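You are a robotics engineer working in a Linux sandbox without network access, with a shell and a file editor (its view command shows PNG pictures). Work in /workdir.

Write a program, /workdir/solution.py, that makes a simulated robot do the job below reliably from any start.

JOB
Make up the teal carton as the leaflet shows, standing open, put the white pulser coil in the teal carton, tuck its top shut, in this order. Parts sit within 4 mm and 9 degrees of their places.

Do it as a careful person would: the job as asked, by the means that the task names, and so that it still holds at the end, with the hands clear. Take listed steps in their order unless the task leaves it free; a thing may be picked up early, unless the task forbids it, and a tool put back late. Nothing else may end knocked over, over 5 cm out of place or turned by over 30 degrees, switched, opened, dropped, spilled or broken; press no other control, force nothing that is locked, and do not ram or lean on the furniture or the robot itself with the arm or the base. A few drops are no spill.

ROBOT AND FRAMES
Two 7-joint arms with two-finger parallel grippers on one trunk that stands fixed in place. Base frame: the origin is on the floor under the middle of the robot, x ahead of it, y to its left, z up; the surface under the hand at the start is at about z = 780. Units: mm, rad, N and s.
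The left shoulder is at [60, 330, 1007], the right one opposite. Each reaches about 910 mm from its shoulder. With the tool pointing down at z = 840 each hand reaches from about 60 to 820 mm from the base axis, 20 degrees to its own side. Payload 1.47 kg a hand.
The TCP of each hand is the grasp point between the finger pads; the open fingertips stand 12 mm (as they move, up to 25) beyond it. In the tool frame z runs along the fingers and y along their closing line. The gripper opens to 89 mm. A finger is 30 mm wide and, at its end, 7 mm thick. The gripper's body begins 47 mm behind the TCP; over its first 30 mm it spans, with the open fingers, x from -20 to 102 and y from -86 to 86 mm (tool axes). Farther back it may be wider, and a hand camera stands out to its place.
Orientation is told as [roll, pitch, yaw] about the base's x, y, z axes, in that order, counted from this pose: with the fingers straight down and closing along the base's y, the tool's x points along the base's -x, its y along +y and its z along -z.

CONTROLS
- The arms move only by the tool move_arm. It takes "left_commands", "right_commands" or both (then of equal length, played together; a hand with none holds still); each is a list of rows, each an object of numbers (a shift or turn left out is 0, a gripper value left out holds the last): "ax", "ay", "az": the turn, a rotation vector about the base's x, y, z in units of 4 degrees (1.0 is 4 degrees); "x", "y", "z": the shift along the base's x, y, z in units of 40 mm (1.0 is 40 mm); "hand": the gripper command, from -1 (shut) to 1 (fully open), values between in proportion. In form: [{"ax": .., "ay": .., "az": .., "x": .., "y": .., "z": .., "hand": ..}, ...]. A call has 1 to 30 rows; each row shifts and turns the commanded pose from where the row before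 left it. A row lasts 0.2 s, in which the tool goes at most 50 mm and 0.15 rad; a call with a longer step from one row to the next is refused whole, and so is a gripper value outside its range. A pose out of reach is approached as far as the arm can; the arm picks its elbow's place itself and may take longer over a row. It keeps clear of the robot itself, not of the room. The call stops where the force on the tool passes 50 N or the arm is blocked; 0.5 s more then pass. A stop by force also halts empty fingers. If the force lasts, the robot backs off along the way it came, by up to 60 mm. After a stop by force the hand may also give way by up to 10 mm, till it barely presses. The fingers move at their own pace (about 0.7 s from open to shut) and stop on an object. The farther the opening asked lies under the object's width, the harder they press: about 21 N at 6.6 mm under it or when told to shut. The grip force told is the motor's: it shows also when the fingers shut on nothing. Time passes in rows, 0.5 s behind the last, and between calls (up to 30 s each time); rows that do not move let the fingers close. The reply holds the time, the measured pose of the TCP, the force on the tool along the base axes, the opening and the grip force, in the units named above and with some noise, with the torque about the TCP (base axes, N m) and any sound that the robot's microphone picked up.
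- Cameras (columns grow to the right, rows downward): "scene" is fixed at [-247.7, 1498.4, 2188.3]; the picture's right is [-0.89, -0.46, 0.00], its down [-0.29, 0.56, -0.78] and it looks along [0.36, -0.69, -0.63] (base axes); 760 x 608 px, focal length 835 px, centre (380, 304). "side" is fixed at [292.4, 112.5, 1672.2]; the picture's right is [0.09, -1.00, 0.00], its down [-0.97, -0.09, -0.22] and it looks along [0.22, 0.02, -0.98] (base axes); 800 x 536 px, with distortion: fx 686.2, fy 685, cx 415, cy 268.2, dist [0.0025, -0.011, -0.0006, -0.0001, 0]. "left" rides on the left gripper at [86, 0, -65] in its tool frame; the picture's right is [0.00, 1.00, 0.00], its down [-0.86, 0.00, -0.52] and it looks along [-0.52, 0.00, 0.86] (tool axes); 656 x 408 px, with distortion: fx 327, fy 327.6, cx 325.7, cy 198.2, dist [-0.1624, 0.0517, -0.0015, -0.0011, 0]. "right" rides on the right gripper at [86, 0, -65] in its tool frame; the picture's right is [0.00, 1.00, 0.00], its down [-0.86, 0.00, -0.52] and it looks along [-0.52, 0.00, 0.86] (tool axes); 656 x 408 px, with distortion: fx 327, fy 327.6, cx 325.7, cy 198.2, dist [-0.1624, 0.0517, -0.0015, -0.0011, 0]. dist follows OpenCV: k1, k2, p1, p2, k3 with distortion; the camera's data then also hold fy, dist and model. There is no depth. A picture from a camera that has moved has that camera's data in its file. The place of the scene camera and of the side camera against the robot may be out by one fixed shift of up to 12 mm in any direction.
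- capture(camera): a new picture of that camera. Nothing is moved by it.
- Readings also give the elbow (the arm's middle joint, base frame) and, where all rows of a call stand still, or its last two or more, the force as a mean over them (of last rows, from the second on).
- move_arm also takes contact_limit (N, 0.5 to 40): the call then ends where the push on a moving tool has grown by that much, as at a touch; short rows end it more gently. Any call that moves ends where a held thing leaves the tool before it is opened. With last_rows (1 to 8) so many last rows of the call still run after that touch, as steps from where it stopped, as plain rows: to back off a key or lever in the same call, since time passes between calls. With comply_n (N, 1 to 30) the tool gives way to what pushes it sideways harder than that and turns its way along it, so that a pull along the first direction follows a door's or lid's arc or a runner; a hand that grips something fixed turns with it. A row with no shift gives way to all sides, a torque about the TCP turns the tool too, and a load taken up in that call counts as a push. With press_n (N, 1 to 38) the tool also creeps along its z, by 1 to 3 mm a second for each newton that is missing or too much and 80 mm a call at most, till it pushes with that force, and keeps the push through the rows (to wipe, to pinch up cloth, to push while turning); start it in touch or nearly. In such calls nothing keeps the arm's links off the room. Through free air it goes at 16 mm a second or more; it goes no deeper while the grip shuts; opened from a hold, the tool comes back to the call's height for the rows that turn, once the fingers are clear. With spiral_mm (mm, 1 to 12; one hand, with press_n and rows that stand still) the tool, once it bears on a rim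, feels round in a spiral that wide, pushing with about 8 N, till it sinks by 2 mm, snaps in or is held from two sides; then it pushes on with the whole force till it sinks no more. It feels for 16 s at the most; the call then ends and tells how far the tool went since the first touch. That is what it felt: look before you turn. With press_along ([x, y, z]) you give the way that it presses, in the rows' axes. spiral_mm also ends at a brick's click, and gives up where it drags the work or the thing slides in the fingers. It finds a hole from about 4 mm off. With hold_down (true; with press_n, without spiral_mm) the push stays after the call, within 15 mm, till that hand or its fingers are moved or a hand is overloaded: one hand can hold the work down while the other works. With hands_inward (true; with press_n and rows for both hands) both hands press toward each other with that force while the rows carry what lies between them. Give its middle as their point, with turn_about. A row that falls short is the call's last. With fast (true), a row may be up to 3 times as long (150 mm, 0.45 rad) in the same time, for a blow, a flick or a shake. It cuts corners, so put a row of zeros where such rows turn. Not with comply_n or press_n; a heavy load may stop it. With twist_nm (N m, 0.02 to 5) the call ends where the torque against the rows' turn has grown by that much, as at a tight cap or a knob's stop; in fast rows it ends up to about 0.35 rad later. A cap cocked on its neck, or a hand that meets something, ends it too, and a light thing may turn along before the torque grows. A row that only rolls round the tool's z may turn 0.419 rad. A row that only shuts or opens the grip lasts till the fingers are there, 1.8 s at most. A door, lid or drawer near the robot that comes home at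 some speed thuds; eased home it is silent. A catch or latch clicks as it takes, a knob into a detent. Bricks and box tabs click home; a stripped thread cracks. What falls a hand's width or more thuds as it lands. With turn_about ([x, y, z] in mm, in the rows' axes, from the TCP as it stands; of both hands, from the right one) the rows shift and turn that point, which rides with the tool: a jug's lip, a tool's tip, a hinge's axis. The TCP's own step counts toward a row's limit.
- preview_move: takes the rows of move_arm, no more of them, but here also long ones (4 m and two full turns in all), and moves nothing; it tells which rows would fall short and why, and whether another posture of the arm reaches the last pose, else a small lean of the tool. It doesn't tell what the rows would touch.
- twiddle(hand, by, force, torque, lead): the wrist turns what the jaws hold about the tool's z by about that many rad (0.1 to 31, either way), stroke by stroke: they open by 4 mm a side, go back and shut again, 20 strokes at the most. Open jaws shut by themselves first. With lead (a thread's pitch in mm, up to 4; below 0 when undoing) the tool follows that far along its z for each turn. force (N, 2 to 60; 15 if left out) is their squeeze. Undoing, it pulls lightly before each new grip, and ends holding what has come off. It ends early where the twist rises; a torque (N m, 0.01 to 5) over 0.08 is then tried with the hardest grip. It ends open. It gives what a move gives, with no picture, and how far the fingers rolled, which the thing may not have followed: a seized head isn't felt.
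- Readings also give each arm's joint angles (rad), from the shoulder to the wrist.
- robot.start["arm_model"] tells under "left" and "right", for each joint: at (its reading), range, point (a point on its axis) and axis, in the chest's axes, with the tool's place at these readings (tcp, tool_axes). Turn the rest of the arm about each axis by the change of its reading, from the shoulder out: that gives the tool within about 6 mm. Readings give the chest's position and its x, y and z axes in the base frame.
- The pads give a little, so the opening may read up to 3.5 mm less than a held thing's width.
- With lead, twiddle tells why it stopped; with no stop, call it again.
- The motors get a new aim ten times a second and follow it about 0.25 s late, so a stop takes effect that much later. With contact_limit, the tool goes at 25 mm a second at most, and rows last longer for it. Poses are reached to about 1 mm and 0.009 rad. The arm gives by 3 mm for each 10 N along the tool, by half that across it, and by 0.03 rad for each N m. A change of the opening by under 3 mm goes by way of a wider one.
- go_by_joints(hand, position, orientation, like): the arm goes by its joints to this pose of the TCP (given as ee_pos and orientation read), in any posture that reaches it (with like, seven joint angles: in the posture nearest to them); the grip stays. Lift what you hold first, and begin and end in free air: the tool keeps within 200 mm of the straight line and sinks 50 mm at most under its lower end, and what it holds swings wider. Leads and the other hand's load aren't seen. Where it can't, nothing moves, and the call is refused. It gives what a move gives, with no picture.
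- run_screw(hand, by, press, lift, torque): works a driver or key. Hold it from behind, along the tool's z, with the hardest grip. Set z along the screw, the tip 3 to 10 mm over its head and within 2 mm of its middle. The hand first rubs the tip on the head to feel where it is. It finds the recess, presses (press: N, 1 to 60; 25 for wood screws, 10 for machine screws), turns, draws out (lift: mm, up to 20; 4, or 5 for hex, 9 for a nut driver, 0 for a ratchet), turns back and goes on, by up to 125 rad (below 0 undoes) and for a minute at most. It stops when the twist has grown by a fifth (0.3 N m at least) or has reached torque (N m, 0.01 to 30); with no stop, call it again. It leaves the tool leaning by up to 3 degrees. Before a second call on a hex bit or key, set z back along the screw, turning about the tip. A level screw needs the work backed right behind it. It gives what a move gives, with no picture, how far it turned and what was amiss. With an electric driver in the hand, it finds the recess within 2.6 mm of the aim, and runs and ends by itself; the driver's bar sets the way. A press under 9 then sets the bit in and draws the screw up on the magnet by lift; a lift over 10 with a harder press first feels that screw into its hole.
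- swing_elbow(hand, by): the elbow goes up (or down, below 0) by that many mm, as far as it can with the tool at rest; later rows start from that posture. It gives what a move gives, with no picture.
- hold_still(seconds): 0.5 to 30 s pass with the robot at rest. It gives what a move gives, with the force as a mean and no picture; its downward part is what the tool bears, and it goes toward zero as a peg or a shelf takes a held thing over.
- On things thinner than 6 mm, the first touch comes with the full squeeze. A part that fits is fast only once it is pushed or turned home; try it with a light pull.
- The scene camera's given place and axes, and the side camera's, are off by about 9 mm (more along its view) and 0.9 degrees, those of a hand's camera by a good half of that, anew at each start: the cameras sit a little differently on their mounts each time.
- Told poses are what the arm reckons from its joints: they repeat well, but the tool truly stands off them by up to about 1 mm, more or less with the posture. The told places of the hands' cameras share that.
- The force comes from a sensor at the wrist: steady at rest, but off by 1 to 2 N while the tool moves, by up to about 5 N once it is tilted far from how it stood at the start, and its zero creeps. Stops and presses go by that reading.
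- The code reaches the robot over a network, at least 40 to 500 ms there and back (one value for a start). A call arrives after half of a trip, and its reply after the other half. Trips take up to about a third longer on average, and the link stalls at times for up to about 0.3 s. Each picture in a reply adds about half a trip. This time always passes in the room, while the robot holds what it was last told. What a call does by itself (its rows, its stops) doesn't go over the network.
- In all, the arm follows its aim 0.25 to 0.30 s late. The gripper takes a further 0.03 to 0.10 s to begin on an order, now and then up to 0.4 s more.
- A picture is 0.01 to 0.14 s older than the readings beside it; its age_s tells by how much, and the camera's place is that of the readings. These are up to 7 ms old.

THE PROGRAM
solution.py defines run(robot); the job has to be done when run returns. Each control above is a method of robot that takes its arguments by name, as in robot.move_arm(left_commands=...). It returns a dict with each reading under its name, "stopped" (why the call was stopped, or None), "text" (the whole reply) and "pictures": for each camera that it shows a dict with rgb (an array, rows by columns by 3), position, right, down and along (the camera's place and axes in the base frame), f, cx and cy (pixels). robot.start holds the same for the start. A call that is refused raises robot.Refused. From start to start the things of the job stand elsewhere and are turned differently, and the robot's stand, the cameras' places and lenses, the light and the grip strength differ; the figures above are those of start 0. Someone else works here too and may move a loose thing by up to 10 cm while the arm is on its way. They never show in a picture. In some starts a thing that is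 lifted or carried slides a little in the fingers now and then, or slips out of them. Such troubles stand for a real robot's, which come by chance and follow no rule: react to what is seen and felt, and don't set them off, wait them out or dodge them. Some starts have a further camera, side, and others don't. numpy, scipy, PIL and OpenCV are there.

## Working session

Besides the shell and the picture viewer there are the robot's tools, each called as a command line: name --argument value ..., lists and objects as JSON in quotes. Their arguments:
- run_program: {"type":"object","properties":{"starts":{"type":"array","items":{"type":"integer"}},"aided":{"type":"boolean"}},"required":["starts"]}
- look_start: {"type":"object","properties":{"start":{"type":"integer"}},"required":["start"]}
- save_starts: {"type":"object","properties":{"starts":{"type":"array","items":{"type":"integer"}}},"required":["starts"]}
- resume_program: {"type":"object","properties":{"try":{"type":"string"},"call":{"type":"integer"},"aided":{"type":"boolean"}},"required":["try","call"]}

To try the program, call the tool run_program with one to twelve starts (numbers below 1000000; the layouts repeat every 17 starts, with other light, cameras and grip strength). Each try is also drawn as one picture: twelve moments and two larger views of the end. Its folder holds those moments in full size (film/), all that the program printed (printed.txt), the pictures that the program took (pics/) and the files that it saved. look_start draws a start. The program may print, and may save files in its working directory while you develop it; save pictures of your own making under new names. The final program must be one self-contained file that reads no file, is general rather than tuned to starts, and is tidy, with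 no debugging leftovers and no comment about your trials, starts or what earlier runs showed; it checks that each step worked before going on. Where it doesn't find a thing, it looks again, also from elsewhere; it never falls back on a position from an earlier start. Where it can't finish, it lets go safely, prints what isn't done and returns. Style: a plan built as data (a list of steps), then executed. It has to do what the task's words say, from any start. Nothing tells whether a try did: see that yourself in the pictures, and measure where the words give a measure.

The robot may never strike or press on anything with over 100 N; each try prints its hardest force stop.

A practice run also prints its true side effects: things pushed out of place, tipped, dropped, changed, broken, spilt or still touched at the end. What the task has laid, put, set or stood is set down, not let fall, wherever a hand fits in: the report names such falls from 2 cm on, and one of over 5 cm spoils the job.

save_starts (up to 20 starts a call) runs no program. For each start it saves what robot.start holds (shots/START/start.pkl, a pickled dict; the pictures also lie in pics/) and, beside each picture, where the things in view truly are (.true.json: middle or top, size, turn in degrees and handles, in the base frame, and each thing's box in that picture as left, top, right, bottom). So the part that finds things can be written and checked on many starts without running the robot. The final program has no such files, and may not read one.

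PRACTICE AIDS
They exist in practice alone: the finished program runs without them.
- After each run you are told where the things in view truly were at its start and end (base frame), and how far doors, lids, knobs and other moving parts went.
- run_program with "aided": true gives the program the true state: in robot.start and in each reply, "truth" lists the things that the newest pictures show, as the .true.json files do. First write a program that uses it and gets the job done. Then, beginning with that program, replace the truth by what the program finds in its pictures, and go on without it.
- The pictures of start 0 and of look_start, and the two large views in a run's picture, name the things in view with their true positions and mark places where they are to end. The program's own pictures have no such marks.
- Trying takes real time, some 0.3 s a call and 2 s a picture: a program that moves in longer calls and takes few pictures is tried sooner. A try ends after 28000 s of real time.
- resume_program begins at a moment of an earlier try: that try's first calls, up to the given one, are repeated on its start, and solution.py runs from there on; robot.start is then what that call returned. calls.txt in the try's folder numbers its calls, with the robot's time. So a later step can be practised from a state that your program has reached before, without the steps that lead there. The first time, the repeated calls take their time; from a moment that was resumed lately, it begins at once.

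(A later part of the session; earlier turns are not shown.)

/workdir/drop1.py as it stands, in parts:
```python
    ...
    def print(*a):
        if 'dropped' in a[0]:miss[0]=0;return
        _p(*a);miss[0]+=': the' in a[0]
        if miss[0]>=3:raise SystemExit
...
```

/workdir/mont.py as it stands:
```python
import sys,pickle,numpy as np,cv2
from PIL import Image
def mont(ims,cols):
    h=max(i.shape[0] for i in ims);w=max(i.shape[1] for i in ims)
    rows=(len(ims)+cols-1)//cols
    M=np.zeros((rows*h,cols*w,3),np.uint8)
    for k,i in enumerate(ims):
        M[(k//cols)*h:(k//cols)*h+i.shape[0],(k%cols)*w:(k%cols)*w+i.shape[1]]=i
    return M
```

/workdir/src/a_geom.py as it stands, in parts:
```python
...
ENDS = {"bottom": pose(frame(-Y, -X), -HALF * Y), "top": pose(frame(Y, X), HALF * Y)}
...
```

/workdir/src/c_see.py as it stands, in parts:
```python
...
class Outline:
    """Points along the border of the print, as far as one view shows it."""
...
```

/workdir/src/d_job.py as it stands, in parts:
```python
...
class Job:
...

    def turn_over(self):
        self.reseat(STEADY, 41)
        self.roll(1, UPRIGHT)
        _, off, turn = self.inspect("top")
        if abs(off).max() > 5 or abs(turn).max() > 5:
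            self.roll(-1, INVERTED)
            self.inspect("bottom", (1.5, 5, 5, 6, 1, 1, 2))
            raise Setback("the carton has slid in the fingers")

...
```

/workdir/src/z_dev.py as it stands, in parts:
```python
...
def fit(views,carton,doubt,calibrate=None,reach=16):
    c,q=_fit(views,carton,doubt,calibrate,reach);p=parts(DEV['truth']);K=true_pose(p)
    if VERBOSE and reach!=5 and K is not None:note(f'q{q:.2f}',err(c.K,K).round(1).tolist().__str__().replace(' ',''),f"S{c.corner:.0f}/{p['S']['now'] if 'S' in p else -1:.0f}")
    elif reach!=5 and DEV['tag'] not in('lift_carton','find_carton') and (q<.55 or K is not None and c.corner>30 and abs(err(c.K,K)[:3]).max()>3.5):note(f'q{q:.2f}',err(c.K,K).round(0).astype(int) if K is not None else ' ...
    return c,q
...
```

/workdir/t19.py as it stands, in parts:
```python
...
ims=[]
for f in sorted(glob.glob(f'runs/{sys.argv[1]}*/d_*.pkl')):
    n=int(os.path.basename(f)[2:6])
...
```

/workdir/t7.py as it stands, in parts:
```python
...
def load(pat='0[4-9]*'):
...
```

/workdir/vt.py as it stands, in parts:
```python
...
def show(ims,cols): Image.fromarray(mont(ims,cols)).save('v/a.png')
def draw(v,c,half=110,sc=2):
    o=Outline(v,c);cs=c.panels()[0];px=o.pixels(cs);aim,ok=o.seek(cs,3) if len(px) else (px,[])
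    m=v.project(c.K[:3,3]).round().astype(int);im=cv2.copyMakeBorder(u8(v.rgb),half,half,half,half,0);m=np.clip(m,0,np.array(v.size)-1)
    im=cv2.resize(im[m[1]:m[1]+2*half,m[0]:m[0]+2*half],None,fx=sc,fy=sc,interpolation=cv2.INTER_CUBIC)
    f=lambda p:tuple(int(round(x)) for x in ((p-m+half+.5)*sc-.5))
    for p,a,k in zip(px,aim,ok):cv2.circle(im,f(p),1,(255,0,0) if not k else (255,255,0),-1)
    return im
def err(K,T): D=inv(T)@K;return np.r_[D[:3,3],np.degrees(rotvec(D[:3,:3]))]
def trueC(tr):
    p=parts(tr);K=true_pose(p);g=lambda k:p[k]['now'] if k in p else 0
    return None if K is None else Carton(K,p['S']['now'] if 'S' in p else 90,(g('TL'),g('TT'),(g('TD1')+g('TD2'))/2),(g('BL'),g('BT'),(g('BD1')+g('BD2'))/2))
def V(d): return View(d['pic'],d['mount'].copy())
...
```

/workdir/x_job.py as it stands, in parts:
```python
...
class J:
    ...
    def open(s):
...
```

```bash
cd /workdir
cat > t22.py <<'E'
from vt import *
ims=[]
for run in sorted(glob.glob(sys.argv[1])):
    ds=[(os.path.basename(f)[7:-4],pickle.load(open(f,'rb'))) for f in sorted(glob.glob(run+'/d_*.pkl'))]
    for (t,a),(t2,b) in zip(ds,ds[1:]):
        if t==t2 and t in('square','turn_over','steady') and a['side']=='left' and b['side']=='right' and a['gaps'][0]<50:
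            T=trueC(b['truth']);end='bottom' if t=='square' else 'top';o=[]
            for vs in([V(a)],[V(b)],[V(a),V(b)]):
                c,q=fit(vs,T,(1.5,3,3,3,1,1,4));o.append(f"{q:.2f}"+str(err(c.K@ENDS[end],T.K@ENDS[end])[:4].round(1).tolist()).replace(' ',''))
            print(run[5:],t,*o,len(Outline(V(a),T).panel),a['mount'][:3]);ims.append(draw(V(a),T,130,1))
show(ims[:8],4)
E
python3 t22.py 'runs/060*'
```

```text
060_start0 square 0.95[-0.5,-0.2,1.0,0.5] 0.98[0.7,-0.4,-1.4,-0.4] 0.87[-0.1,0.1,-0.7,-0.7] 76 [3.2 5.4 4.5]
060_start0 square 0.86[-0.7,-0.8,1.1,0.9] 0.99[0.9,-0.7,-1.3,-0.3] 0.85[0.0,-0.3,-0.7,-0.6] 76 [3.2 5.4 4.5]
060_start0 turn_over 0.80[0.6,0.8,-0.0,-0.9] 0.98[0.6,-0.5,-2.0,0.3] 0.84[0.6,0.8,-0.0,-0.9] 89 [3.2 5.4 4.5]
060_start0 steady 0.48[0.7,0.1,0.2,-0.3] 0.94[0.8,-1.0,-2.5,0.8] 0.70[0.7,0.3,-0.5,-0.7] 102 [3.2 5.4 4.5]
060_start2 square 0.41[-1.0,0.7,0.4,0.2] 0.98[-0.1,-0.2,-2.3,0.2] 0.75[-0.8,0.4,-1.4,-0.1] 76 [-0.8 -1.9 10.3]
060_start2 square 0.42[-1.2,0.6,0.5,0.2] 0.99[-0.0,-0.2,-2.5,-0.1] 0.78[-0.9,0.5,-1.5,-0.3] 76 [-0.8 -1.9 10.3]
060_start2 turn_over 0.38[-0.1,1.2,-0.5,-0.4] 0.97[0.2,-0.3,-2.3,0.7] 0.71[-0.0,1.1,-0.2,0.0] 96 [-0.8 -1.9 10.3]
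060_start2 steady 0.24[-0.4,1.4,-0.0,-0.5] 0.97[-0.0,0.3,-3.3,-0.7] 0.66[-0.3,1.4,-1.6,-0.8] 77 [-0.8 -1.9 10.3]
```

```bash
cd /workdir && ls && wc -l src/* && cat mk.py && cat ed.py
```

```text
crop.py
drop1.py
dv.py
e1.py
ed.py
exp.py
kin.py
lay.py
lib.py
mk.py
mk.sh
mont.py
mounts.pkl
p1.py
p2.py
p3.py
p4.py
p5.py
p6.py
p7.py
p8.py
p9.py
pics
pv.py
reach.py
rp.sh
runs
s1.py
s2.py
s3.py
shots
solution.py
src
src_054
start0
t1.py
t10.py
t11.py
t12.py
t13.py
t14.py
t15.py
t16.py
t17.py
t18.py
t19.py
t2.py
t20.py
t21.py
t22.py
t3.py
t4.py
t5.py
t6.py
t7.py
t8.py
t9.py
v
vt.py
x_job.py
  127 src/a_geom.py
  159 src/b_arm.py
  453 src/c_see.py
  654 src/d_job.py
   66 src/e_plan.py
  108 src/z_dev.py
 1567 total
#!/usr/bin/env python3
# mk.py [final] [OPT=val ...] [resume=RUN:tag]
import sys,glob,base64,zlib,pickle,numpy as np
s=''.join(open(f'src/{f}.py').read() for f in('a_geom','b_arm','c_see','d_job','e_plan'))
if 'final' not in sys.argv:
    x=open('x_job.py').read();opts=''
    for a in sys.argv[1:]:
        k,v=a.split('=',1)
        if k=='resume':
            run,tag=v.split(':');f=sorted(glob.glob(f'runs/{run}*/state_*{tag}.pkl'))[0];d=pickle.load(open(f,'rb'))
            t=d[2].get('table')
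            if t:
                for n in('to_edge','to_tall'):t[n]=np.minimum(t[n],130).round().astype(np.float32)
            opts+=f'STATE={base64.b64encode(zlib.compress(pickle.dumps(d),9))!r}\n';print(f,'call',d[0])
        elif k=='extra':s+=open(v).read()
        else:opts+=f'{k}={v!r}\n' if k=='STOP' else f'{k}={v}\n'
    s+=open('src/z_dev.py').read().replace('#PARTS',x[x.index('SHORT='):x.index('def holder_grip')]).replace('#OPTIONS',opts)
compile(s,'s','exec');open('solution.py','w').write(s)
class Ed:
    def __init__(s,f): s.p=f'/workdir/src/{f}.py';s.s=open(s.p).read()
    def rep(s,a,b):
        assert s.s.count(a)==1,(s.s.count(a),a);s.s=s.s.replace(a,b);return s
    def cut(s,a,b,new):
        i=s.s.index(a);j=s.s.index(b,i+1) if b else len(s.s);s.s=s.s[:i]+new+s.s[j:];return s
    def save(s): open(s.p,'w').write(s.s)
```

```bash
cd /workdir && cat src/a_geom.py src/b_arm.py
```

```text
"""Make up a reverse tuck end carton, put the pulser coil in and tuck the top shut.

The left hand opens the flat blank and holds the carton, the right hand works its flaps.

Carton frame: origin in the middle, x toward the front (the panel with the bottom lid),
y toward the top, z toward the side that the left hand comes from.
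End frame: origin in the middle of an opening, z out of it, x from the lid's hinge toward
the side where the tuck goes in, y away from the left hand.
Units: mm, degrees and N.
"""
import re
from collections import Counter, namedtuple
from contextlib import suppress
from dataclasses import dataclass, replace
from itertools import chain, islice, product

import cv2
import numpy as np
from scipy.spatial import ConvexHull
from scipy.spatial.transform import Rotation

TABLE = 780.0            # height of the table
SIDE = 44.0              # the carton is a cube
HALF = SIDE / 2
LID, TUCK, FLAP = 43.0, 13.3, 21.4
CARD = 0.3               # half the thickness of the card
REST = 16.5              # the blank lies this high on its rest
COIL_WIDE = 24.0         # width of the coil's white block
PIN, PIN_TOP = 9.7, 19.0  # its copper pins: how far from the middle, how high
OPEN = 88.8              # widest opening of a gripper
BEVEL = 1.2              # of the fingertips' corners
MOUNT_DOUBT = (3, 3, 8, 0.4, 0.4, 0.4)   # how far a hand camera may sit off its told place
PLAIN, TEAL, NAVY = range(3)             # the inks on the carton
X, Y, Z = np.eye(3)


class Setback(Exception):
    """A step did not work; the plan goes on at the step named as remedy, or tries this one again."""

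    def __init__(self, what, remedy=None):
        super().__init__(what)
        self.remedy = remedy


# ---------------------------------------------------------------- geometry

def unit(v):
    v = np.asarray(v, float)
    return v / np.linalg.norm(v)


def rot(axis, degrees):
    return cv2.Rodrigues(unit(axis) * np.radians(degrees))[0]


def rotvec(R):
    return Rotation.from_matrix(R).as_rotvec()


def pose(R=np.eye(3), p=(0, 0, 0)):
    T = np.eye(4)
    T[:3, :3], T[:3, 3] = R, p
    return T


def frame(z, x):
    z = unit(z)
    x = unit(x - z * (x @ z))
    return np.column_stack([x, np.cross(z, x), z])


def inv(T):
    return pose(T[:3, :3].T, -T[:3, :3].T @ T[:3, 3])


def apply(T, points):
    return np.asarray(points, float) @ T[:3, :3].T + T[:3, 3]


def shift(T, by):
    return pose(T[:3, :3], T[:3, 3] + by)


def nudge(change):
    """The motion given by a shift and a rotation vector in degrees."""
    return pose(cv2.Rodrigues(np.radians(change[3:6]))[0], change[:3])


def about(point, axis, degrees):
    """The motion that turns things about a line."""
    R = rot(axis, degrees)
    return pose(R, point - R @ point)


def heading(v):
    return np.degrees(np.arctan2(v[1], v[0]))


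def wrap(angle, period=360.0):
    return (angle + period / 2) % period - period / 2


def down(yaw):
    """Fingers straight down, the camera on the side that yaw points to."""
    return frame(-Z, rot(Z, yaw) @ X)


def level(K):
    """The frame on the table under a lying carton, with y toward its top."""
    return pose(rot(Z, heading(K[:3, 1]) - 90), [*K[:2, 3], TABLE])


def finger_length(gap):
    """How far the fingertips stand beyond the TCP; the fingers swing on parallel links."""
    return np.sqrt(55.0 ** 2 - (gap / 2 - 9) ** 2) - 30.04


def tips(F, R, point, gap, finger=0):
    """Waypoint with the fingertips at a point of the frame F: their middle (finger 0), or the
    inner edge of the finger on the tool's +y (1) or -y (-1) side."""
    tcp = np.asarray(point, float) - R[:, 2] * finger_length(gap) - R[:, 1] * finger * gap / 2
    return F @ pose(R, tcp), gap


BASE = pose()
ENDS = {"bottom": pose(frame(-Y, -X), -HALF * Y), "top": pose(frame(Y, X), HALF * Y)}
FOLDS = {"top": slice(7, 9), "bottom": slice(9, 11)}   # their places among a carton's changes


# ---------------------------------------------------------------- the arms

class Link:
    """The robot and its newest readings."""

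    def __init__(self, robot):
        self.robot = robot
        self.reading = robot.start

    def call(self, control, **arguments):
        try:
            self.reading = getattr(self.robot, control)(**arguments)
        except self.robot.Refused as refusal:
            raise Setback(f"{control} was refused: {refusal}") from refusal
        return self.reading["stopped"]

    def wait(self, seconds):
        self.call("hold_still", seconds=seconds)


Load = namedtuple("Load", "width remedy")   # what a hand holds, and the step that finds it if it is lost


class Arm:
    """One arm. Waypoints are poses of the TCP, or pairs of a pose and an opening."""
    SHORT = "it fell short"

    def __init__(self, link, side):
        self.link, self.side = link, side
        self.aim = self.pose
        self.opening = self.gap
        self.mount = np.zeros(6)       # how the camera sits off its told place
        self.load = None

    def read(self, name):
        return self.link.reading[f"{self.side}_{name}"]

    @property
    def pose(self):
        turn = Rotation.from_euler("xyz", self.read("orientation")).as_matrix()
        return pose(turn @ down(180), self.read("ee_pos"))

    @property
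    def gap(self):
        return self.read("finger_gap")

    @property
    def force(self):
        return np.array(self.read("contact_force"))

    def look(self, *waypoints):
        """A picture from the end of these waypoints, or from as near to it as the arm reaches."""
        if waypoints:
            self.hover(*waypoints, strict=False)
        return View(self.link.robot.capture(camera=self.side)["pictures"][self.side], self.mount)

    def rows(self, waypoints, step, turn):
        """Rows of move_arm along the waypoints, each with the pose and opening it ends at."""
        rows, T, gap = [], self.aim, self.opening
        for waypoint in waypoints:
            goal, goal_gap = waypoint if isinstance(waypoint, tuple) else (waypoint, gap)
            way, spin = goal[:3, 3] - T[:3, 3], rotvec(goal[:3, :3] @ T[:3, :3].T)
            n = int(np.ceil(max(np.linalg.norm(way) / step, np.linalg.norm(spin) / turn, 1)))
            values = np.r_[way / 40, np.degrees(spin) / 4] / n
            for part in np.arange(1, n + 1) / n:
                row = dict(zip(("x", "y", "z", "ax", "ay", "az"), values.tolist()))
                opening = gap + (goal_gap - gap) * part
                if goal_gap != gap:
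                    row["hand"] = self.command(opening)
                there = pose(cv2.Rodrigues(spin * part)[0] @ T[:3, :3], T[:3, 3] + way * part)
                rows.append((row, there, opening))
            T, gap = goal, goal_gap
        return rows

    @staticmethod
    def command(gap):
        return float(np.clip(gap / 44.5 - 1, -1, 1))

    def attempt(self, *waypoints, step=40, turn=0.13, **options):
        """Go along the waypoints; returns why the arm stopped short, or None."""
        rows = self.rows(waypoints, step, turn)
        while rows:
            batch = rows[:30]
            stopped = self.send([row for row, _, _ in batch], **options)
            if not stopped:
                _, self.aim, self.opening = batch[-1]
                rows = rows[30:]
                if np.linalg.norm((self.pose - self.aim)[:3, 3]) < 6:
                    continue
                stopped = self.SHORT
            self.aim = self.pose
            row = re.search(r"row (\d+)", stopped)
            if "held thing left" not in stopped or not row:
                return stopped
            # The opening shows no loss, so it was only a flap that slipped off a finger.
            rest = rows[min(int(row.group(1)), len(rows)) - 1:]
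            rows = self.rows([(T, gap) for _, T, gap in rest], step, turn)
        return None

    def send(self, rows, **options):
        stopped = self.link.call("move_arm", **{f"{self.side}_commands": rows}, **options)
        if self.load and self.gap < self.load.width - 4:
            remedy, self.load, self.aim = self.load.remedy, None, self.pose
            raise Setback(f"the {self.side} hand has lost its load", remedy)
        return stopped

    def move(self, *waypoints, strict=True, **options):
        """Go along the waypoints; unless strict, as near to them as the arm reaches."""
        stopped = self.attempt(*waypoints, **options)
        if stopped and (strict or stopped != self.SHORT):
            raise Setback(f"the {self.side} arm stopped: {stopped}")

    def hover(self, *waypoints, **options):
        """Move to a place in free air, and count what follows from where the tool truly is."""
        self.move(*waypoints, **options)
        self.aim = self.pose

    def turn_to(self, waypoint, **options):
        """Hover to a waypoint with the fingers down, turning the way that the wrist allows."""
        T = waypoint[0] if isinstance(waypoint, tuple) else waypoint
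        now, then = (wrap(heading(F[:3, 0]) - 30) + 30 for F in (self.aim, T))
        between = [pose(down((now + then) / 2), (self.aim + T)[:3, 3] / 2)] if abs(now - then) > 150 else []
        self.hover(*between, waypoint, **options)

    def back_off(self, distance, **options):
        self.hover(shift(self.aim, -self.aim[:3, 2] * distance), **options)

    def grip(self, gap):
        self.send([{"hand": self.command(gap)}])
        self.opening = gap

    def seize(self, load, gap):
        """Shut on a thing, and watch from now on that it stays in the fingers."""
        self.grip(gap)
        if abs(self.gap - load.width) > 4:
            raise Setback(f"the {self.side} hand has missed its grip", load.remedy)
        self.load = load

    def release(self, gap):
        self.load = None
        self.grip(gap)

    def lower(self, T):
        """Bring the load down to a pose till it touches; tells whether it got there."""
        self.hover(shift(T, 45 * Z))
        self.attempt(shift(T, 6 * Z), step=5, contact_limit=5)
        self.attempt(shift(T, -6 * Z), step=1, contact_limit=3.5)
        return self.pose[2, 3] < T[2, 3] + 10

    def swing(self, T, posture):
        """Go to a pose high in free air by the joints, in about the posture given."""
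        angles = Rotation.from_matrix(T[:3, :3] @ down(180).T).as_euler("xyz")
        stopped = self.link.call("go_by_joints", hand=self.side, position=T[:3, 3].tolist(),
                                 orientation=angles.tolist(), like=list(posture))
        self.aim = self.pose
        if stopped:
            raise Setback(f"the {self.side} arm stopped: {stopped}")
```

```bash
cd /workdir && cat src/c_see.py
```

```text
# ---------------------------------------------------------------- pictures

class View:
    """A hand camera's picture, freed of distortion and colour cast, with the camera's place."""

    def __init__(self, picture, mount):
        self.mount = mount             # shared by all views of one camera
        axes = np.column_stack([picture[name] for name in ("right", "down", "along")])
        self.told = pose(Rotation.from_matrix(axes).as_matrix(), picture["position"])
        lens = np.array([[picture["f"], 0, picture["cx"]],
                         [0, picture.get("fy", picture["f"]), picture["cy"]], [0, 0, 1]])
        raw = np.asarray(picture["rgb"], np.float32)
        pale = raw[(raw.min(2) > np.maximum(0.6 * raw.max(2), 60)) & (raw.max(2) < 250)]
        if len(pale) > 1000:
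            raw = raw / np.median(pale / pale.mean(1, keepdims=True), 0)
        border = 40
        self.lens = lens + np.outer((border, border, 0), Z)
        self.size = (raw.shape[1] + 2 * border, raw.shape[0] + 2 * border)
        maps = cv2.initUndistortRectifyMap(lens, np.array(picture.get("dist", [0.0] * 5), float),
                                           None, self.lens, self.size, cv2.CV_32FC1)
        self.rgb = cv2.remap(raw, *maps, cv2.INTER_LINEAR, borderMode=cv2.BORDER_REPLICATE)
        self.valid = cv2.remap(np.ones(raw.shape[:2], np.float32), *maps, cv2.INTER_NEAREST)
        self.blue = cv2.GaussianBlur(self.rgb[..., 2] - self.rgb[..., 0], (0, 0), 0.8)
        self.tint = self.blue / (cv2.GaussianBlur(self.rgb.max(2), (0, 0), 0.8) + 25)
        self.ink = np.clip((self.tint - 0.1) / 0.2, 0, 1) * self.valid

    @property
    def camera(self):
        return self.told @ nudge(self.mount)

    def project(self, points):
        rays = apply(inv(self.camera), points) @ self.lens.T
        return rays[..., :2] / np.maximum(rays[..., 2:], 1)

    def on_level(self, pixel, height):
        """The point at that height which a pixel shows."""
        ray = self.camera[:3, :3] @ np.linalg.solve(self.lens, np.r_[pixel, 1])
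        return self.camera[:3, 3] + ray * (height - self.camera[2, 3]) / min(ray[2], -1e-3)

    def flatten(self, image, F, reach, scale):
        """The image as seen square on the plane z = 0 of the frame F, scale pixels to the mm."""
        steps = np.arange(-round(reach * scale), round(reach * scale) + 1) / scale
        x, y = np.meshgrid(steps, steps)
        return sample(image, self.project(apply(F, np.dstack([x, y, 0 * x]))))


def disc(radius):
    return cv2.getStructuringElement(cv2.MORPH_ELLIPSE, (2 * radius + 1, 2 * radius + 1))


def sample(image, pixels):
    grid = np.float32(pixels).reshape(len(pixels), -1, 2)
    return cv2.remap(image, grid, None, cv2.INTER_LINEAR).reshape(pixels.shape[:-1] + image.shape[2:])


def finger_miss(views, T, gap):
    """How much longer than they are the fingers look, with the TCP at T in the last view."""
    misses = []
    for side in (-1, 1):
        tip = inv(views[-1].told) @ T @ pose(frame(X, Y), (15, side * (gap / 2 + 4), finger_length(gap) - BEVEL))
        shade = sum(view.flatten(np.log(view.rgb.mean(2) + 15), view.told @ tip, 5, 6)[:, 21:40].mean(1)
                    for view in views)
        misses.append(np.argmax(shade[6:] - shade[:-6]) / 6 - 4.5)
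    return np.mean(misses)


# ---------------------------------------------------------------- the carton in pictures

@dataclass(frozen=True)
class Carton:
    """Where the carton is and how it is folded; an end is the angles of lid, tuck and dust flaps."""
    K: np.ndarray
    corner: float = 90
    top: tuple = (0, 0, 0)
    bottom: tuple = (0, 0, 0)

    def changed(self, by):
        """The carton shifted (3 values), turned (3), sheared (1), with top and bottom folded (2 each)."""
        return Carton(self.K @ nudge(by), self.corner + by[6],
                      tuple(self.top + np.r_[by[7:9], 0]), tuple(self.bottom + np.r_[by[9:11], 0]))

    def panels(self):
        """Corners of all panels, anticlockwise from outside, and the ink on each."""
        corners, inks = [], []

        def add(F, outline, ink):
            corners.append(apply(F, [(x, y, CARD) for x, y in outline]))
            inks.append(ink)

        def strip(start, end, root, tip):
            return [(root[0], start), (root[1], start), (tip[1], end), (tip[0], end)]

        slant = rot(Y, self.corner) @ Z
        front = pose(frame(X, -Z), HALF * slant)
        side = pose(frame(np.cross(slant, Y), slant), HALF * Z)
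        half_turn, upside_down, full = pose(rot(Y, 180)), pose(rot(Z, 180)), (-HALF, HALF)
        back, label = half_turn @ front, half_turn @ side
        add(front, strip(-HALF, HALF, full, full), TEAL)
        add(back, strip(-HALF, HALF, full, full), TEAL)
        add(side, strip(-21.4, 21.4, full, full), TEAL)
        for quarter, (end, width) in enumerate(2 * ((21.4, HALF), (HALF, 21.4))):
            add(label @ pose(rot(Z, 90 * quarter)), strip(16.8, end, (-16.8, 16.8), (-width, width)), TEAL)
        add(label, strip(-16.8, 16.8, (-16.8, 16.8), (-16.8, 16.8)), PLAIN)
        for wall, turn, (lid, tuck, flap) in ((back, BASE, self.top), (front, upside_down, self.bottom)):
            F = wall @ turn @ pose(rot(X, -lid), (0, 22.5, 0))
            root, tip, ink = (8.9, 15.7, TEAL) if wall is back else (HALF, HALF, NAVY)
            add(F, strip(0, LID, (-HALF, root), (-HALF, tip)), ink)
            add(F, strip(0, LID, (root, HALF), (tip, HALF)), PLAIN)
            add(F @ pose(rot(X, -tuck), (0, LID, 0)), strip(0, TUCK, (-20.8, 20.8), (-19, 19)), ink)
            for root in (side, label):
                F = root @ turn @ pose(rot(X, -flap), (0, 21.6, 0))
                add(F, strip(0, FLAP, (-21, 21), (-18, 18)), PLAIN)
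        return apply(self.K, corners), np.array(inks)

    def resting(self):
        """The ways that it can come to rest on a side or on its bottom, as its poses over a floor at z = 0."""
        hull = ConvexHull(replace(self, K=BASE).panels()[0].reshape(-1, 3), qhull_options="QJ").equations
        slant = rot(Y, self.corner) @ Z
        for way in (slant, -slant, Z, -Z, -Y):
            for _ in range(4):
                plane = hull[np.argmax(hull[:, :3] @ way / -hull[:, 3])]
                way = plane[:3]
            yield pose(down(0) @ frame(way, X + 0.1 * Y).T, -plane[3] * Z)

    @property
    def upright(self):
        return self.K[2, 1] > 0.9

    @property
    def quarter(self):
        """By how many quarter turns a lying carton is rolled from lying on its label."""
        side = self.K[2, :3] @ rot(Y, self.corner - 90) @ Z
        return int(np.argmax([side, self.K[2, 0], -side, -self.K[2, 0]]))


def paint(shape, pixels, depth, values):
    """An image of panels, the nearer over the farther, each with its value on its outside."""
    along = np.roll(pixels, -1, 1) - pixels
    outside = (pixels[..., 0] * along[..., 1] - pixels[..., 1] * along[..., 0]).sum(1) < 0
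    image, pixels = np.zeros(shape, np.float32), np.int32(pixels.clip(-4e3, 4e3) * 16)
    for i in np.argsort(-depth):
        cv2.fillConvexPoly(image, pixels[i], float(values[i] * outside[i]), shift=4)
    return image


class Outline:
    """Points along the border of the print, as far as one view shows it."""

    def __init__(self, view, carton):
        self.view = view
        corners, inks = carton.panels()
        pixels = view.project(corners)
        depth = np.linalg.norm(corners.mean(1) - view.camera[:3, 3], axis=1)
        owner = paint(view.size[::-1], pixels, depth, (inks != PLAIN) * np.arange(1, len(inks) + 1))
        along = np.roll(pixels, -1, 1) - pixels
        lengths = np.linalg.norm(np.roll(corners, -1, 1) - corners, axis=2)
        spots = np.array([(i, j, t) for i in range(len(corners)) for j in range(4)
                          for t in np.arange(3.5, lengths[i, j] - 3, 2) / lengths[i, j]])
        self.panel, self.edge, self.part = spots[:, 0].astype(int), spots[:, 1].astype(int), spots[:, 2:]
        way = along[self.panel, self.edge]
        self.normal = way[:, ::-1] * (-1, 1) / (np.linalg.norm(way, axis=1, keepdims=True) + 1e-9)
        probes = self.across(self.pixels(corners), np.array([-1.2, 2.0, 4.0]))
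        owners = sample(owner, probes.round())
        keep = (owners[:, 0] == self.panel + 1) & (owners[:, 1:].max(1) == 0)
        keep &= sample(view.valid, probes).min(1) > 0.99
        for name in ("panel", "edge", "part", "normal"):
            setattr(self, name, getattr(self, name)[keep])

    def points(self, corners):
        start, end = corners[self.panel, self.edge], corners[self.panel, (self.edge + 1) % 4]
        return start + (end - start) * self.part

    def pixels(self, corners):
        return self.view.project(self.points(corners))

    def across(self, pixels, steps):
        return pixels[..., None, :] + self.normal[:, None] * steps[:, None]

    def contrast(self, pixels, width):
        """How much more ink lies just inside these places than just outside, from -1 to 1."""
        inside, outside = (sample(self.view.ink, pixels + self.normal * way) for way in (-width, width))
        return (inside - outside).mean(-1)

    def seek(self, corners, reach):
        """Where the print ends, searched that many pixels across the border; and whether it does."""
        pixels = self.pixels(corners)
        steps = np.arange(-reach - 2, reach + 2.1, 0.5)
        probes = self.across(pixels, steps)
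        blue, tint = sample(self.view.blue, probes), sample(self.view.tint, probes)
        red = sample(self.view.rgb[..., 0], probes)
        fall = blue[:, :-4] - blue[:, 4:]
        fall += np.minimum(0.5 * abs(red[:, :-4] - red[:, 4:]), 2 * np.maximum(fall, 0))
        rows = np.arange(len(pixels))
        best = 2 + np.argmax(fall[:, 2:-2] * (1 - 0.5 * (steps[4:-4] / reach) ** 2), 1)
        before, peak, after = (fall[rows, best + k] for k in (-2, 0, 2))
        offset = steps[best + 2] + 0.5 * (after - before) / np.maximum(2 * peak - before - after, 1e-3)
        found = (peak >= np.maximum(before, after)) & (peak > 4)
        found &= tint[rows, best - 2] - tint[rows, np.minimum(best + 6, len(steps) - 1)] > 0.08
        return pixels + self.normal * (offset * found)[:, None], found


def fit(views, carton, doubt, calibrate=None, reach=16):
    """Bring the carton's model onto the pictures. doubt tells how far each value of
    Carton.changed may be off; calibrate is a camera's mount that is to be solved as well.
    Returns the carton and the share of its border that the pictures confirm."""
    doubt = np.r_[doubt, np.zeros(11 - len(doubt)), MOUNT_DOUBT if calibrate is not None else []]
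    free = np.flatnonzero(doubt)
    values = np.r_[np.zeros(11), calibrate if calibrate is not None else []]

    def model(trial):
        if calibrate is not None:
            calibrate[:] = trial[11:]
        return carton.changed(trial)

    def misses(trial):
        corners = model(trial).panels()[0]
        return np.concatenate([((o.pixels(corners) - aim) * o.normal).sum(1)
                               for o, (aim, _) in zip(outlines, targets)])

    for reach in np.geomspace(reach, 2, 10).round():
        outlines = [o for o in (Outline(view, model(values)) for view in views) if len(o.panel)]
        if not outlines:
            return carton, 0.0
        corners = model(values).panels()[0]
        targets = [o.seek(corners, reach) for o in outlines]
        found = np.concatenate([ok for _, ok in targets])
        miss = misses(values)
        slopes = np.column_stack([(misses(values + 0.1 * np.eye(len(values))[i]) - miss) / 0.1 for i in free])
        step = np.zeros(len(free))
        for _ in range(5):
            weight = found / (1 + ((miss + slopes @ step) / (reach / 3)) ** 2) / 4
            prior = doubt[free] ** -2.0
            step = -np.linalg.solve(slopes.T * weight @ slopes + np.diag(prior),
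                                    slopes.T * weight @ miss + prior * values[free])
        values[free] += step
    return model(values), float(np.mean(found & (abs(miss + slopes @ step) < 1.5)))


def search(view, cartons, reach, step):
    """Slide each of these cartons over the table; returns the score and the carton that match best."""
    steps = np.arange(-reach, reach + 1e-6, step)
    moves = np.array([(x, y, 0) for x in steps for y in steps])
    best = (0.0, cartons[0])
    for carton in cartons:
        outline = Outline(view, carton)
        if len(outline.panel) < 20:
            continue
        points = outline.points(carton.panels()[0])
        width = step * view.lens[0, 0] / np.linalg.norm(points.mean(0) - view.camera[:3, 3])
        scores = outline.contrast(view.project(points + moves[:, None]), max(width, 2))
        if scores.max() > best[0]:
            best = (scores.max(), replace(carton, K=shift(carton.K, moves[scores.argmax()])))
    return best


def refit(views, carton):
    """Fit a lying carton that may have slid, turned or sheared a good deal."""
    shut, fits = carton.bottom[0] > 80, []
    for shear in (0,) if shut else (0, -20, -40, 20):
        sheared = carton.changed(np.r_[0, 0, 0, 0, -shear * (carton.quarter % 2 == 0), 0, shear, np.zeros(4)])
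        guesses = [replace(sheared, K=about(carton.K[:3, 3], Z, turn) @ sheared.K) for turn in (-16, -8, 0, 8, 16)]
        fits.append(fit(views, search(views[0], guesses, 30, 3)[1], (5, 5, 3, 2, 10, 5, 12 * (not shut), 6, 0, 6)))
    return max(fits, key=lambda found: found[1])


class Imprint:
    """The teal and the navy ink that a view shows round a place, on a coarse grid."""
    REACH, SCALE, SLACK = 90, 0.5, 16

    def __init__(self, view, place):
        self.eye = view.camera[:3, 3]
        self.F = pose(frame(place - self.eye, view.camera[:3, 0]), place)
        red, green, blue = cv2.GaussianBlur(view.rgb, (0, 0), 1.5).transpose(2, 0, 1)
        navy = np.clip(2.5 * (blue - green) / (abs(blue - red) + 5) - 0.8, 0, 1)
        ink = np.maximum(view.ink, np.clip((view.tint - 0.04) / 0.06, 0, 1) * np.clip((125 - blue) / 25, 0, 1))
        ink = cv2.morphologyEx(ink * view.valid, cv2.MORPH_CLOSE, disc(3))
        self.seen, ink, navy = (view.flatten(image, self.F, self.REACH, self.SCALE) for image in (view.valid, ink, navy))
        labels = cv2.connectedComponents(np.uint8(ink > 0.2))[1]
        self.ink = ink * np.isin(labels, labels[30:-30, 30:-30]) * (labels > 0)
        self.navy = self.ink * navy

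    def draw(self, corners, inks):
        rays = (corners - self.eye) @ self.F[:3, :3]
        cells = rays[..., :2] / rays[..., 2:] * np.linalg.norm(self.F[:3, 3] - self.eye) + self.REACH
        return paint(self.seen.shape, cells * self.SCALE, (rays.mean(1) ** 2).sum(1), inks) * (self.seen > 0.5)

    def offset(self, corners, inks):
        """How far the print seen lies off that of these panels, across the line of sight."""
        padded = np.pad(np.float32(self.ink), self.SLACK)
        overlap = cv2.matchTemplate(padded, np.float32(self.draw(corners, inks) > 0), cv2.TM_CCORR)
        return (np.array(cv2.minMaxLoc(overlap)[3]) - self.SLACK) / self.SCALE

    def likeness(self, corners, inks):
        """How well the print on these panels covers what is seen, from 0 to 1."""
        drawn = self.draw(corners, inks)
        both = (self.ink - self.navy / 2)[drawn == TEAL].sum() + (self.ink + self.navy)[drawn == NAVY].sum() / 2
        return both / (self.ink.sum() + np.count_nonzero(drawn) - both + 1)


def locate(views, carton, place):
    """Find how the carton has come to rest near a place; returns it, and its likeness to the pictures."""
    imprints, guesses, shut = [Imprint(view, place) for view in views], [], carton.bottom[0] > 80
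    triangulate = np.linalg.pinv(np.concatenate([imprint.F[:3, :2].T for imprint in imprints]))
    for corner in (90,) if shut else (62, 90, 118):
        shape = replace(carton, K=BASE, corner=corner)
        corners, inks = shape.panels()
        for posed, yaw in product(shape.resting(), range(0, 360, 15)):
            K = pose(rot(Z, yaw), [*place[:2], TABLE]) @ posed
            by = triangulate @ np.concatenate([imprint.offset(apply(K, corners), inks) for imprint in imprints])
            K = shift(K, np.r_[by[:2], np.clip(by[2], 0, REST)])
            guesses.append((sum(imprint.likeness(apply(K, corners), inks) for imprint in imprints), replace(shape, K=K)))
    fits = [fit(views, guess, (6, 6, 6, 8, 10, 8, 10 * (not shut), 8, 8, 8, 8), reach=10)[0]
            for _, guess in sorted(guesses, key=lambda guess: -guess[0])[:10]]
    scores = [np.mean([imprint.likeness(*found.panels()) for imprint in imprints]) for found in fits]
    return fits[np.argmax(scores)], max(scores)


def folds(view, carton, end, lids=range(-87, 31, 3), tucks=range(0, 131, 13)):
    """The carton with the lid and tuck of one end at the angles that the picture shows."""
    def evidence(trial):
        outline = Outline(view, trial)
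        if not len(outline.panel):
            return 0
        return (outline.contrast(outline.pixels(trial.panels()[0]), 2.5) - 0.35) * len(outline.panel)

    dust = getattr(carton, end)[2]
    best = max((replace(carton, **{end: (lid, tuck, dust)}) for lid, tuck in product(lids, tucks)), key=evidence)
    doubt = np.zeros(11)
    doubt[FOLDS[end]] = 4, 12
    return fit([view], best, doubt, reach=5)[0]


def cut_edges(view, E):
    """The angles of a half-shut lid and of its tuck, from the way that their bright cut edges run."""
    def ridge(F, along, taper, slack):
        along, aside = np.meshgrid(along, np.arange(-slack, slack + 0.01, 0.1))
        lines = [np.dstack([aside + x, -taper * along ** 2, along]) for x in (-0.8, 0, 0.8)]
        red = sample(view.rgb[..., 0], view.project(apply(F, lines)))
        return (2 * red[1] - red[0] - red[2]).mean(1).max()

    def hinge(angle):
        return E @ pose(rot(Y, angle), (-HALF, HALF, 0.5))

    def crease(angle):
        return hinge(lid) @ pose(rot(Y, angle), (0, -1.2, LID))

    lid = max(np.arange(48, 80, 0.25), key=lambda angle: ridge(hinge(angle), np.arange(28, 41, 0.5), 0, 0))
    return lid, max(np.arange(60, 131, 0.5),
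                    key=lambda angle: ridge(crease(angle), np.arange(1.5, 7.5, 0.4), 1 / 128, 1.2))


def patches(view, height):
    """Middles of the strongly coloured patches that are about as large as the carton."""
    vivid = cv2.morphologyEx(np.uint8((view.tint > 0.3) * view.valid), cv2.MORPH_CLOSE, disc(3))
    _, _, stats, middles = cv2.connectedComponentsWithStats(vivid)
    for area, middle in zip(stats[1:, cv2.CC_STAT_AREA], middles[1:]):
        point = view.on_level(middle, height)
        scale = np.linalg.norm(point - view.camera[:3, 3]) / view.lens[0, 0]
        if 300 < area * scale ** 2 < 20000 and np.linalg.norm(point[:2]) < 900:
            yield point


def lying(place, yaw, corner, floor=TABLE + REST):
    """The carton lying on its front if it is flat, else on its label, opened by that angle."""
    tip = 90 if corner < 15 else 90 - corner
    height = floor + CARD + HALF * np.sin(np.radians(corner))
    return Carton(pose(rot(Z, yaw) @ rot(Y, tip), [*place[:2], height]), corner)


# ---------------------------------------------------------------- the coil in pictures

def spot_coil(view, F, reach, count=1):
    """The best matches of the coil's two copper pins and the stud between them in the plane z = 0
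    of the frame F, as pairs of a score and a frame whose x runs through the pins."""
    scale = 1 if reach > 60 else 3
    rgb = cv2.GaussianBlur(view.flatten(view.rgb * view.valid[..., None], F, reach, scale), (0, 0), 0.9 * scale)
    light = rgb.max(2) + 25
    copper = np.maximum(rgb @ np.float32([1, -0.7, -0.3]) / light, -0.03)

    def around(image, offset):
        return [cv2.warpAffine(image, np.c_[np.eye(2), way * scale * offset[:2]], image.shape[::-1],
                               borderMode=cv2.BORDER_REPLICATE) for way in (1, -1)]

    best, angle = np.full(copper.shape, -1.0), np.zeros(copper.shape)
    for yaw in np.arange(0, 180, 15 if scale == 1 else 3):
        along, aside, _ = rot(Z, yaw).T
        pins = around(copper, PIN * along)
        plain = np.max(around(copper, 7 * aside) + [copper], 0)
        white = np.minimum(*around(light, 7 * aside))
        score = 0.7 * np.minimum(*pins) + 0.15 * sum(pins) - plain
        score *= 1 + 3 * np.clip(1 - light / white, 0, 0.35)
        angle[score > best] = yaw
        best = np.maximum(best, score)
    matches = []
    for _ in range(count):
        row, column = np.unravel_index(best.argmax(), best.shape)
        place = np.r_[(np.array([column, row]) - len(best) // 2) / scale, 0]
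        matches.append((best[row, column], F @ pose(rot(Z, angle[row, column]), place)))
        cv2.circle(best, (int(column), int(row)), 30 * scale, -1, -1)
    return matches


# ---------------------------------------------------------------- the table in pictures

class TableMap:
    """How far each place on the table is from its edges and from the tall things on it."""
    F, REACH, SCALE = pose(p=(550, 0, TABLE)), 450, 0.5

    def __init__(self, views, blank):
        cells = np.mgrid[:2 * round(self.REACH * self.SCALE) + 1, :2 * round(self.REACH * self.SCALE) + 1]
        places = (np.dstack(cells[::-1]) - self.cell(blank)) / self.SCALE
        away = np.linalg.norm(places, axis=2)
        free, tall, slopes = np.zeros(away.shape, bool), np.zeros(away.shape, bool), np.zeros(places.shape)
        for view in views:
            seen = view.flatten(view.valid, self.F, self.REACH, self.SCALE) > 0.99
            rgb = view.flatten(cv2.GaussianBlur(view.rgb, (0, 0), 1), self.F, self.REACH, self.SCALE)
            light = rgb.mean(2) + 15
            hue = (rgb - rgb.mean(2, keepdims=True)) / light[..., None]
            steep = cv2.morphologyEx(np.log(light), cv2.MORPH_GRADIENT, disc(1))
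            plain = seen & (steep < 0.09) & (light > 75) & (np.ptp(hue, axis=2) < 0.2)
            plain = cv2.morphologyEx(np.uint8(plain), cv2.MORPH_OPEN, disc(6))
            labels = cv2.connectedComponents(plain)[1]
            votes = np.bincount(labels.ravel(), (plain * light ** 2 * (away < 160)).ravel())
            free |= (labels == votes.argmax()) & (plain > 0)
            redness = (hue[..., 0] - hue[..., 1]) * (seen & (light > 35) & (away > 95))
            leaflet, box = (cv2.morphologyEx(np.uint8(mask), cv2.MORPH_OPEN, disc(9))
                            for mask in (redness < -0.1, redness > 0.2))
            tall |= ((leaflet > 0) & ~free) | (cv2.dilate(box, disc(12)) > 0)
            slope = np.dstack(np.gradient(np.log(rgb[..., 2] + 15))[::-1]) * seen[..., None]
            slopes += slope / np.maximum(np.linalg.norm(slope, axis=2, keepdims=True), 0.06)
        top = cv2.morphologyEx(np.uint8(free | (away < 40)), cv2.MORPH_CLOSE, disc(25))
        _, yaw, behind_front = max((self.edge(places, slopes, yaw) for yaw in range(-60, 61)), key=lambda e: e[0])
        behind_left = self.edge(places, slopes * (places @ rot(Z, yaw)[:2, 0] < 130)[..., None], yaw - 90)[2]
        self.to_edge = cv2.distanceTransform(top * behind_front * behind_left, cv2.DIST_L2, 5) / self.SCALE
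        self.to_tall = cv2.distanceTransform(np.uint8(~tall), cv2.DIST_L2, 5) / self.SCALE

    @staticmethod
    def edge(places, slopes, yaw):
        """The clearest line across that heading where floor gives way to table, short of the blank:
        its strength, the heading, and the cells behind it."""
        way = rot(Z, yaw)[:2, 0]
        ahead = places @ way
        strength, lines = np.histogram(ahead, np.arange(-330, -40, 2), weights=slopes @ way)
        strength = np.convolve(strength, (1, 2, 1), "same")
        return strength.max(), yaw, ahead > lines[strength.argmax()]

    def cell(self, points):
        return (apply(inv(self.F), points)[..., :2] + self.REACH) * self.SCALE

    def at(self, distances, points):
        return sample(distances, self.cell(np.reshape(points, (-1, 3))))
```

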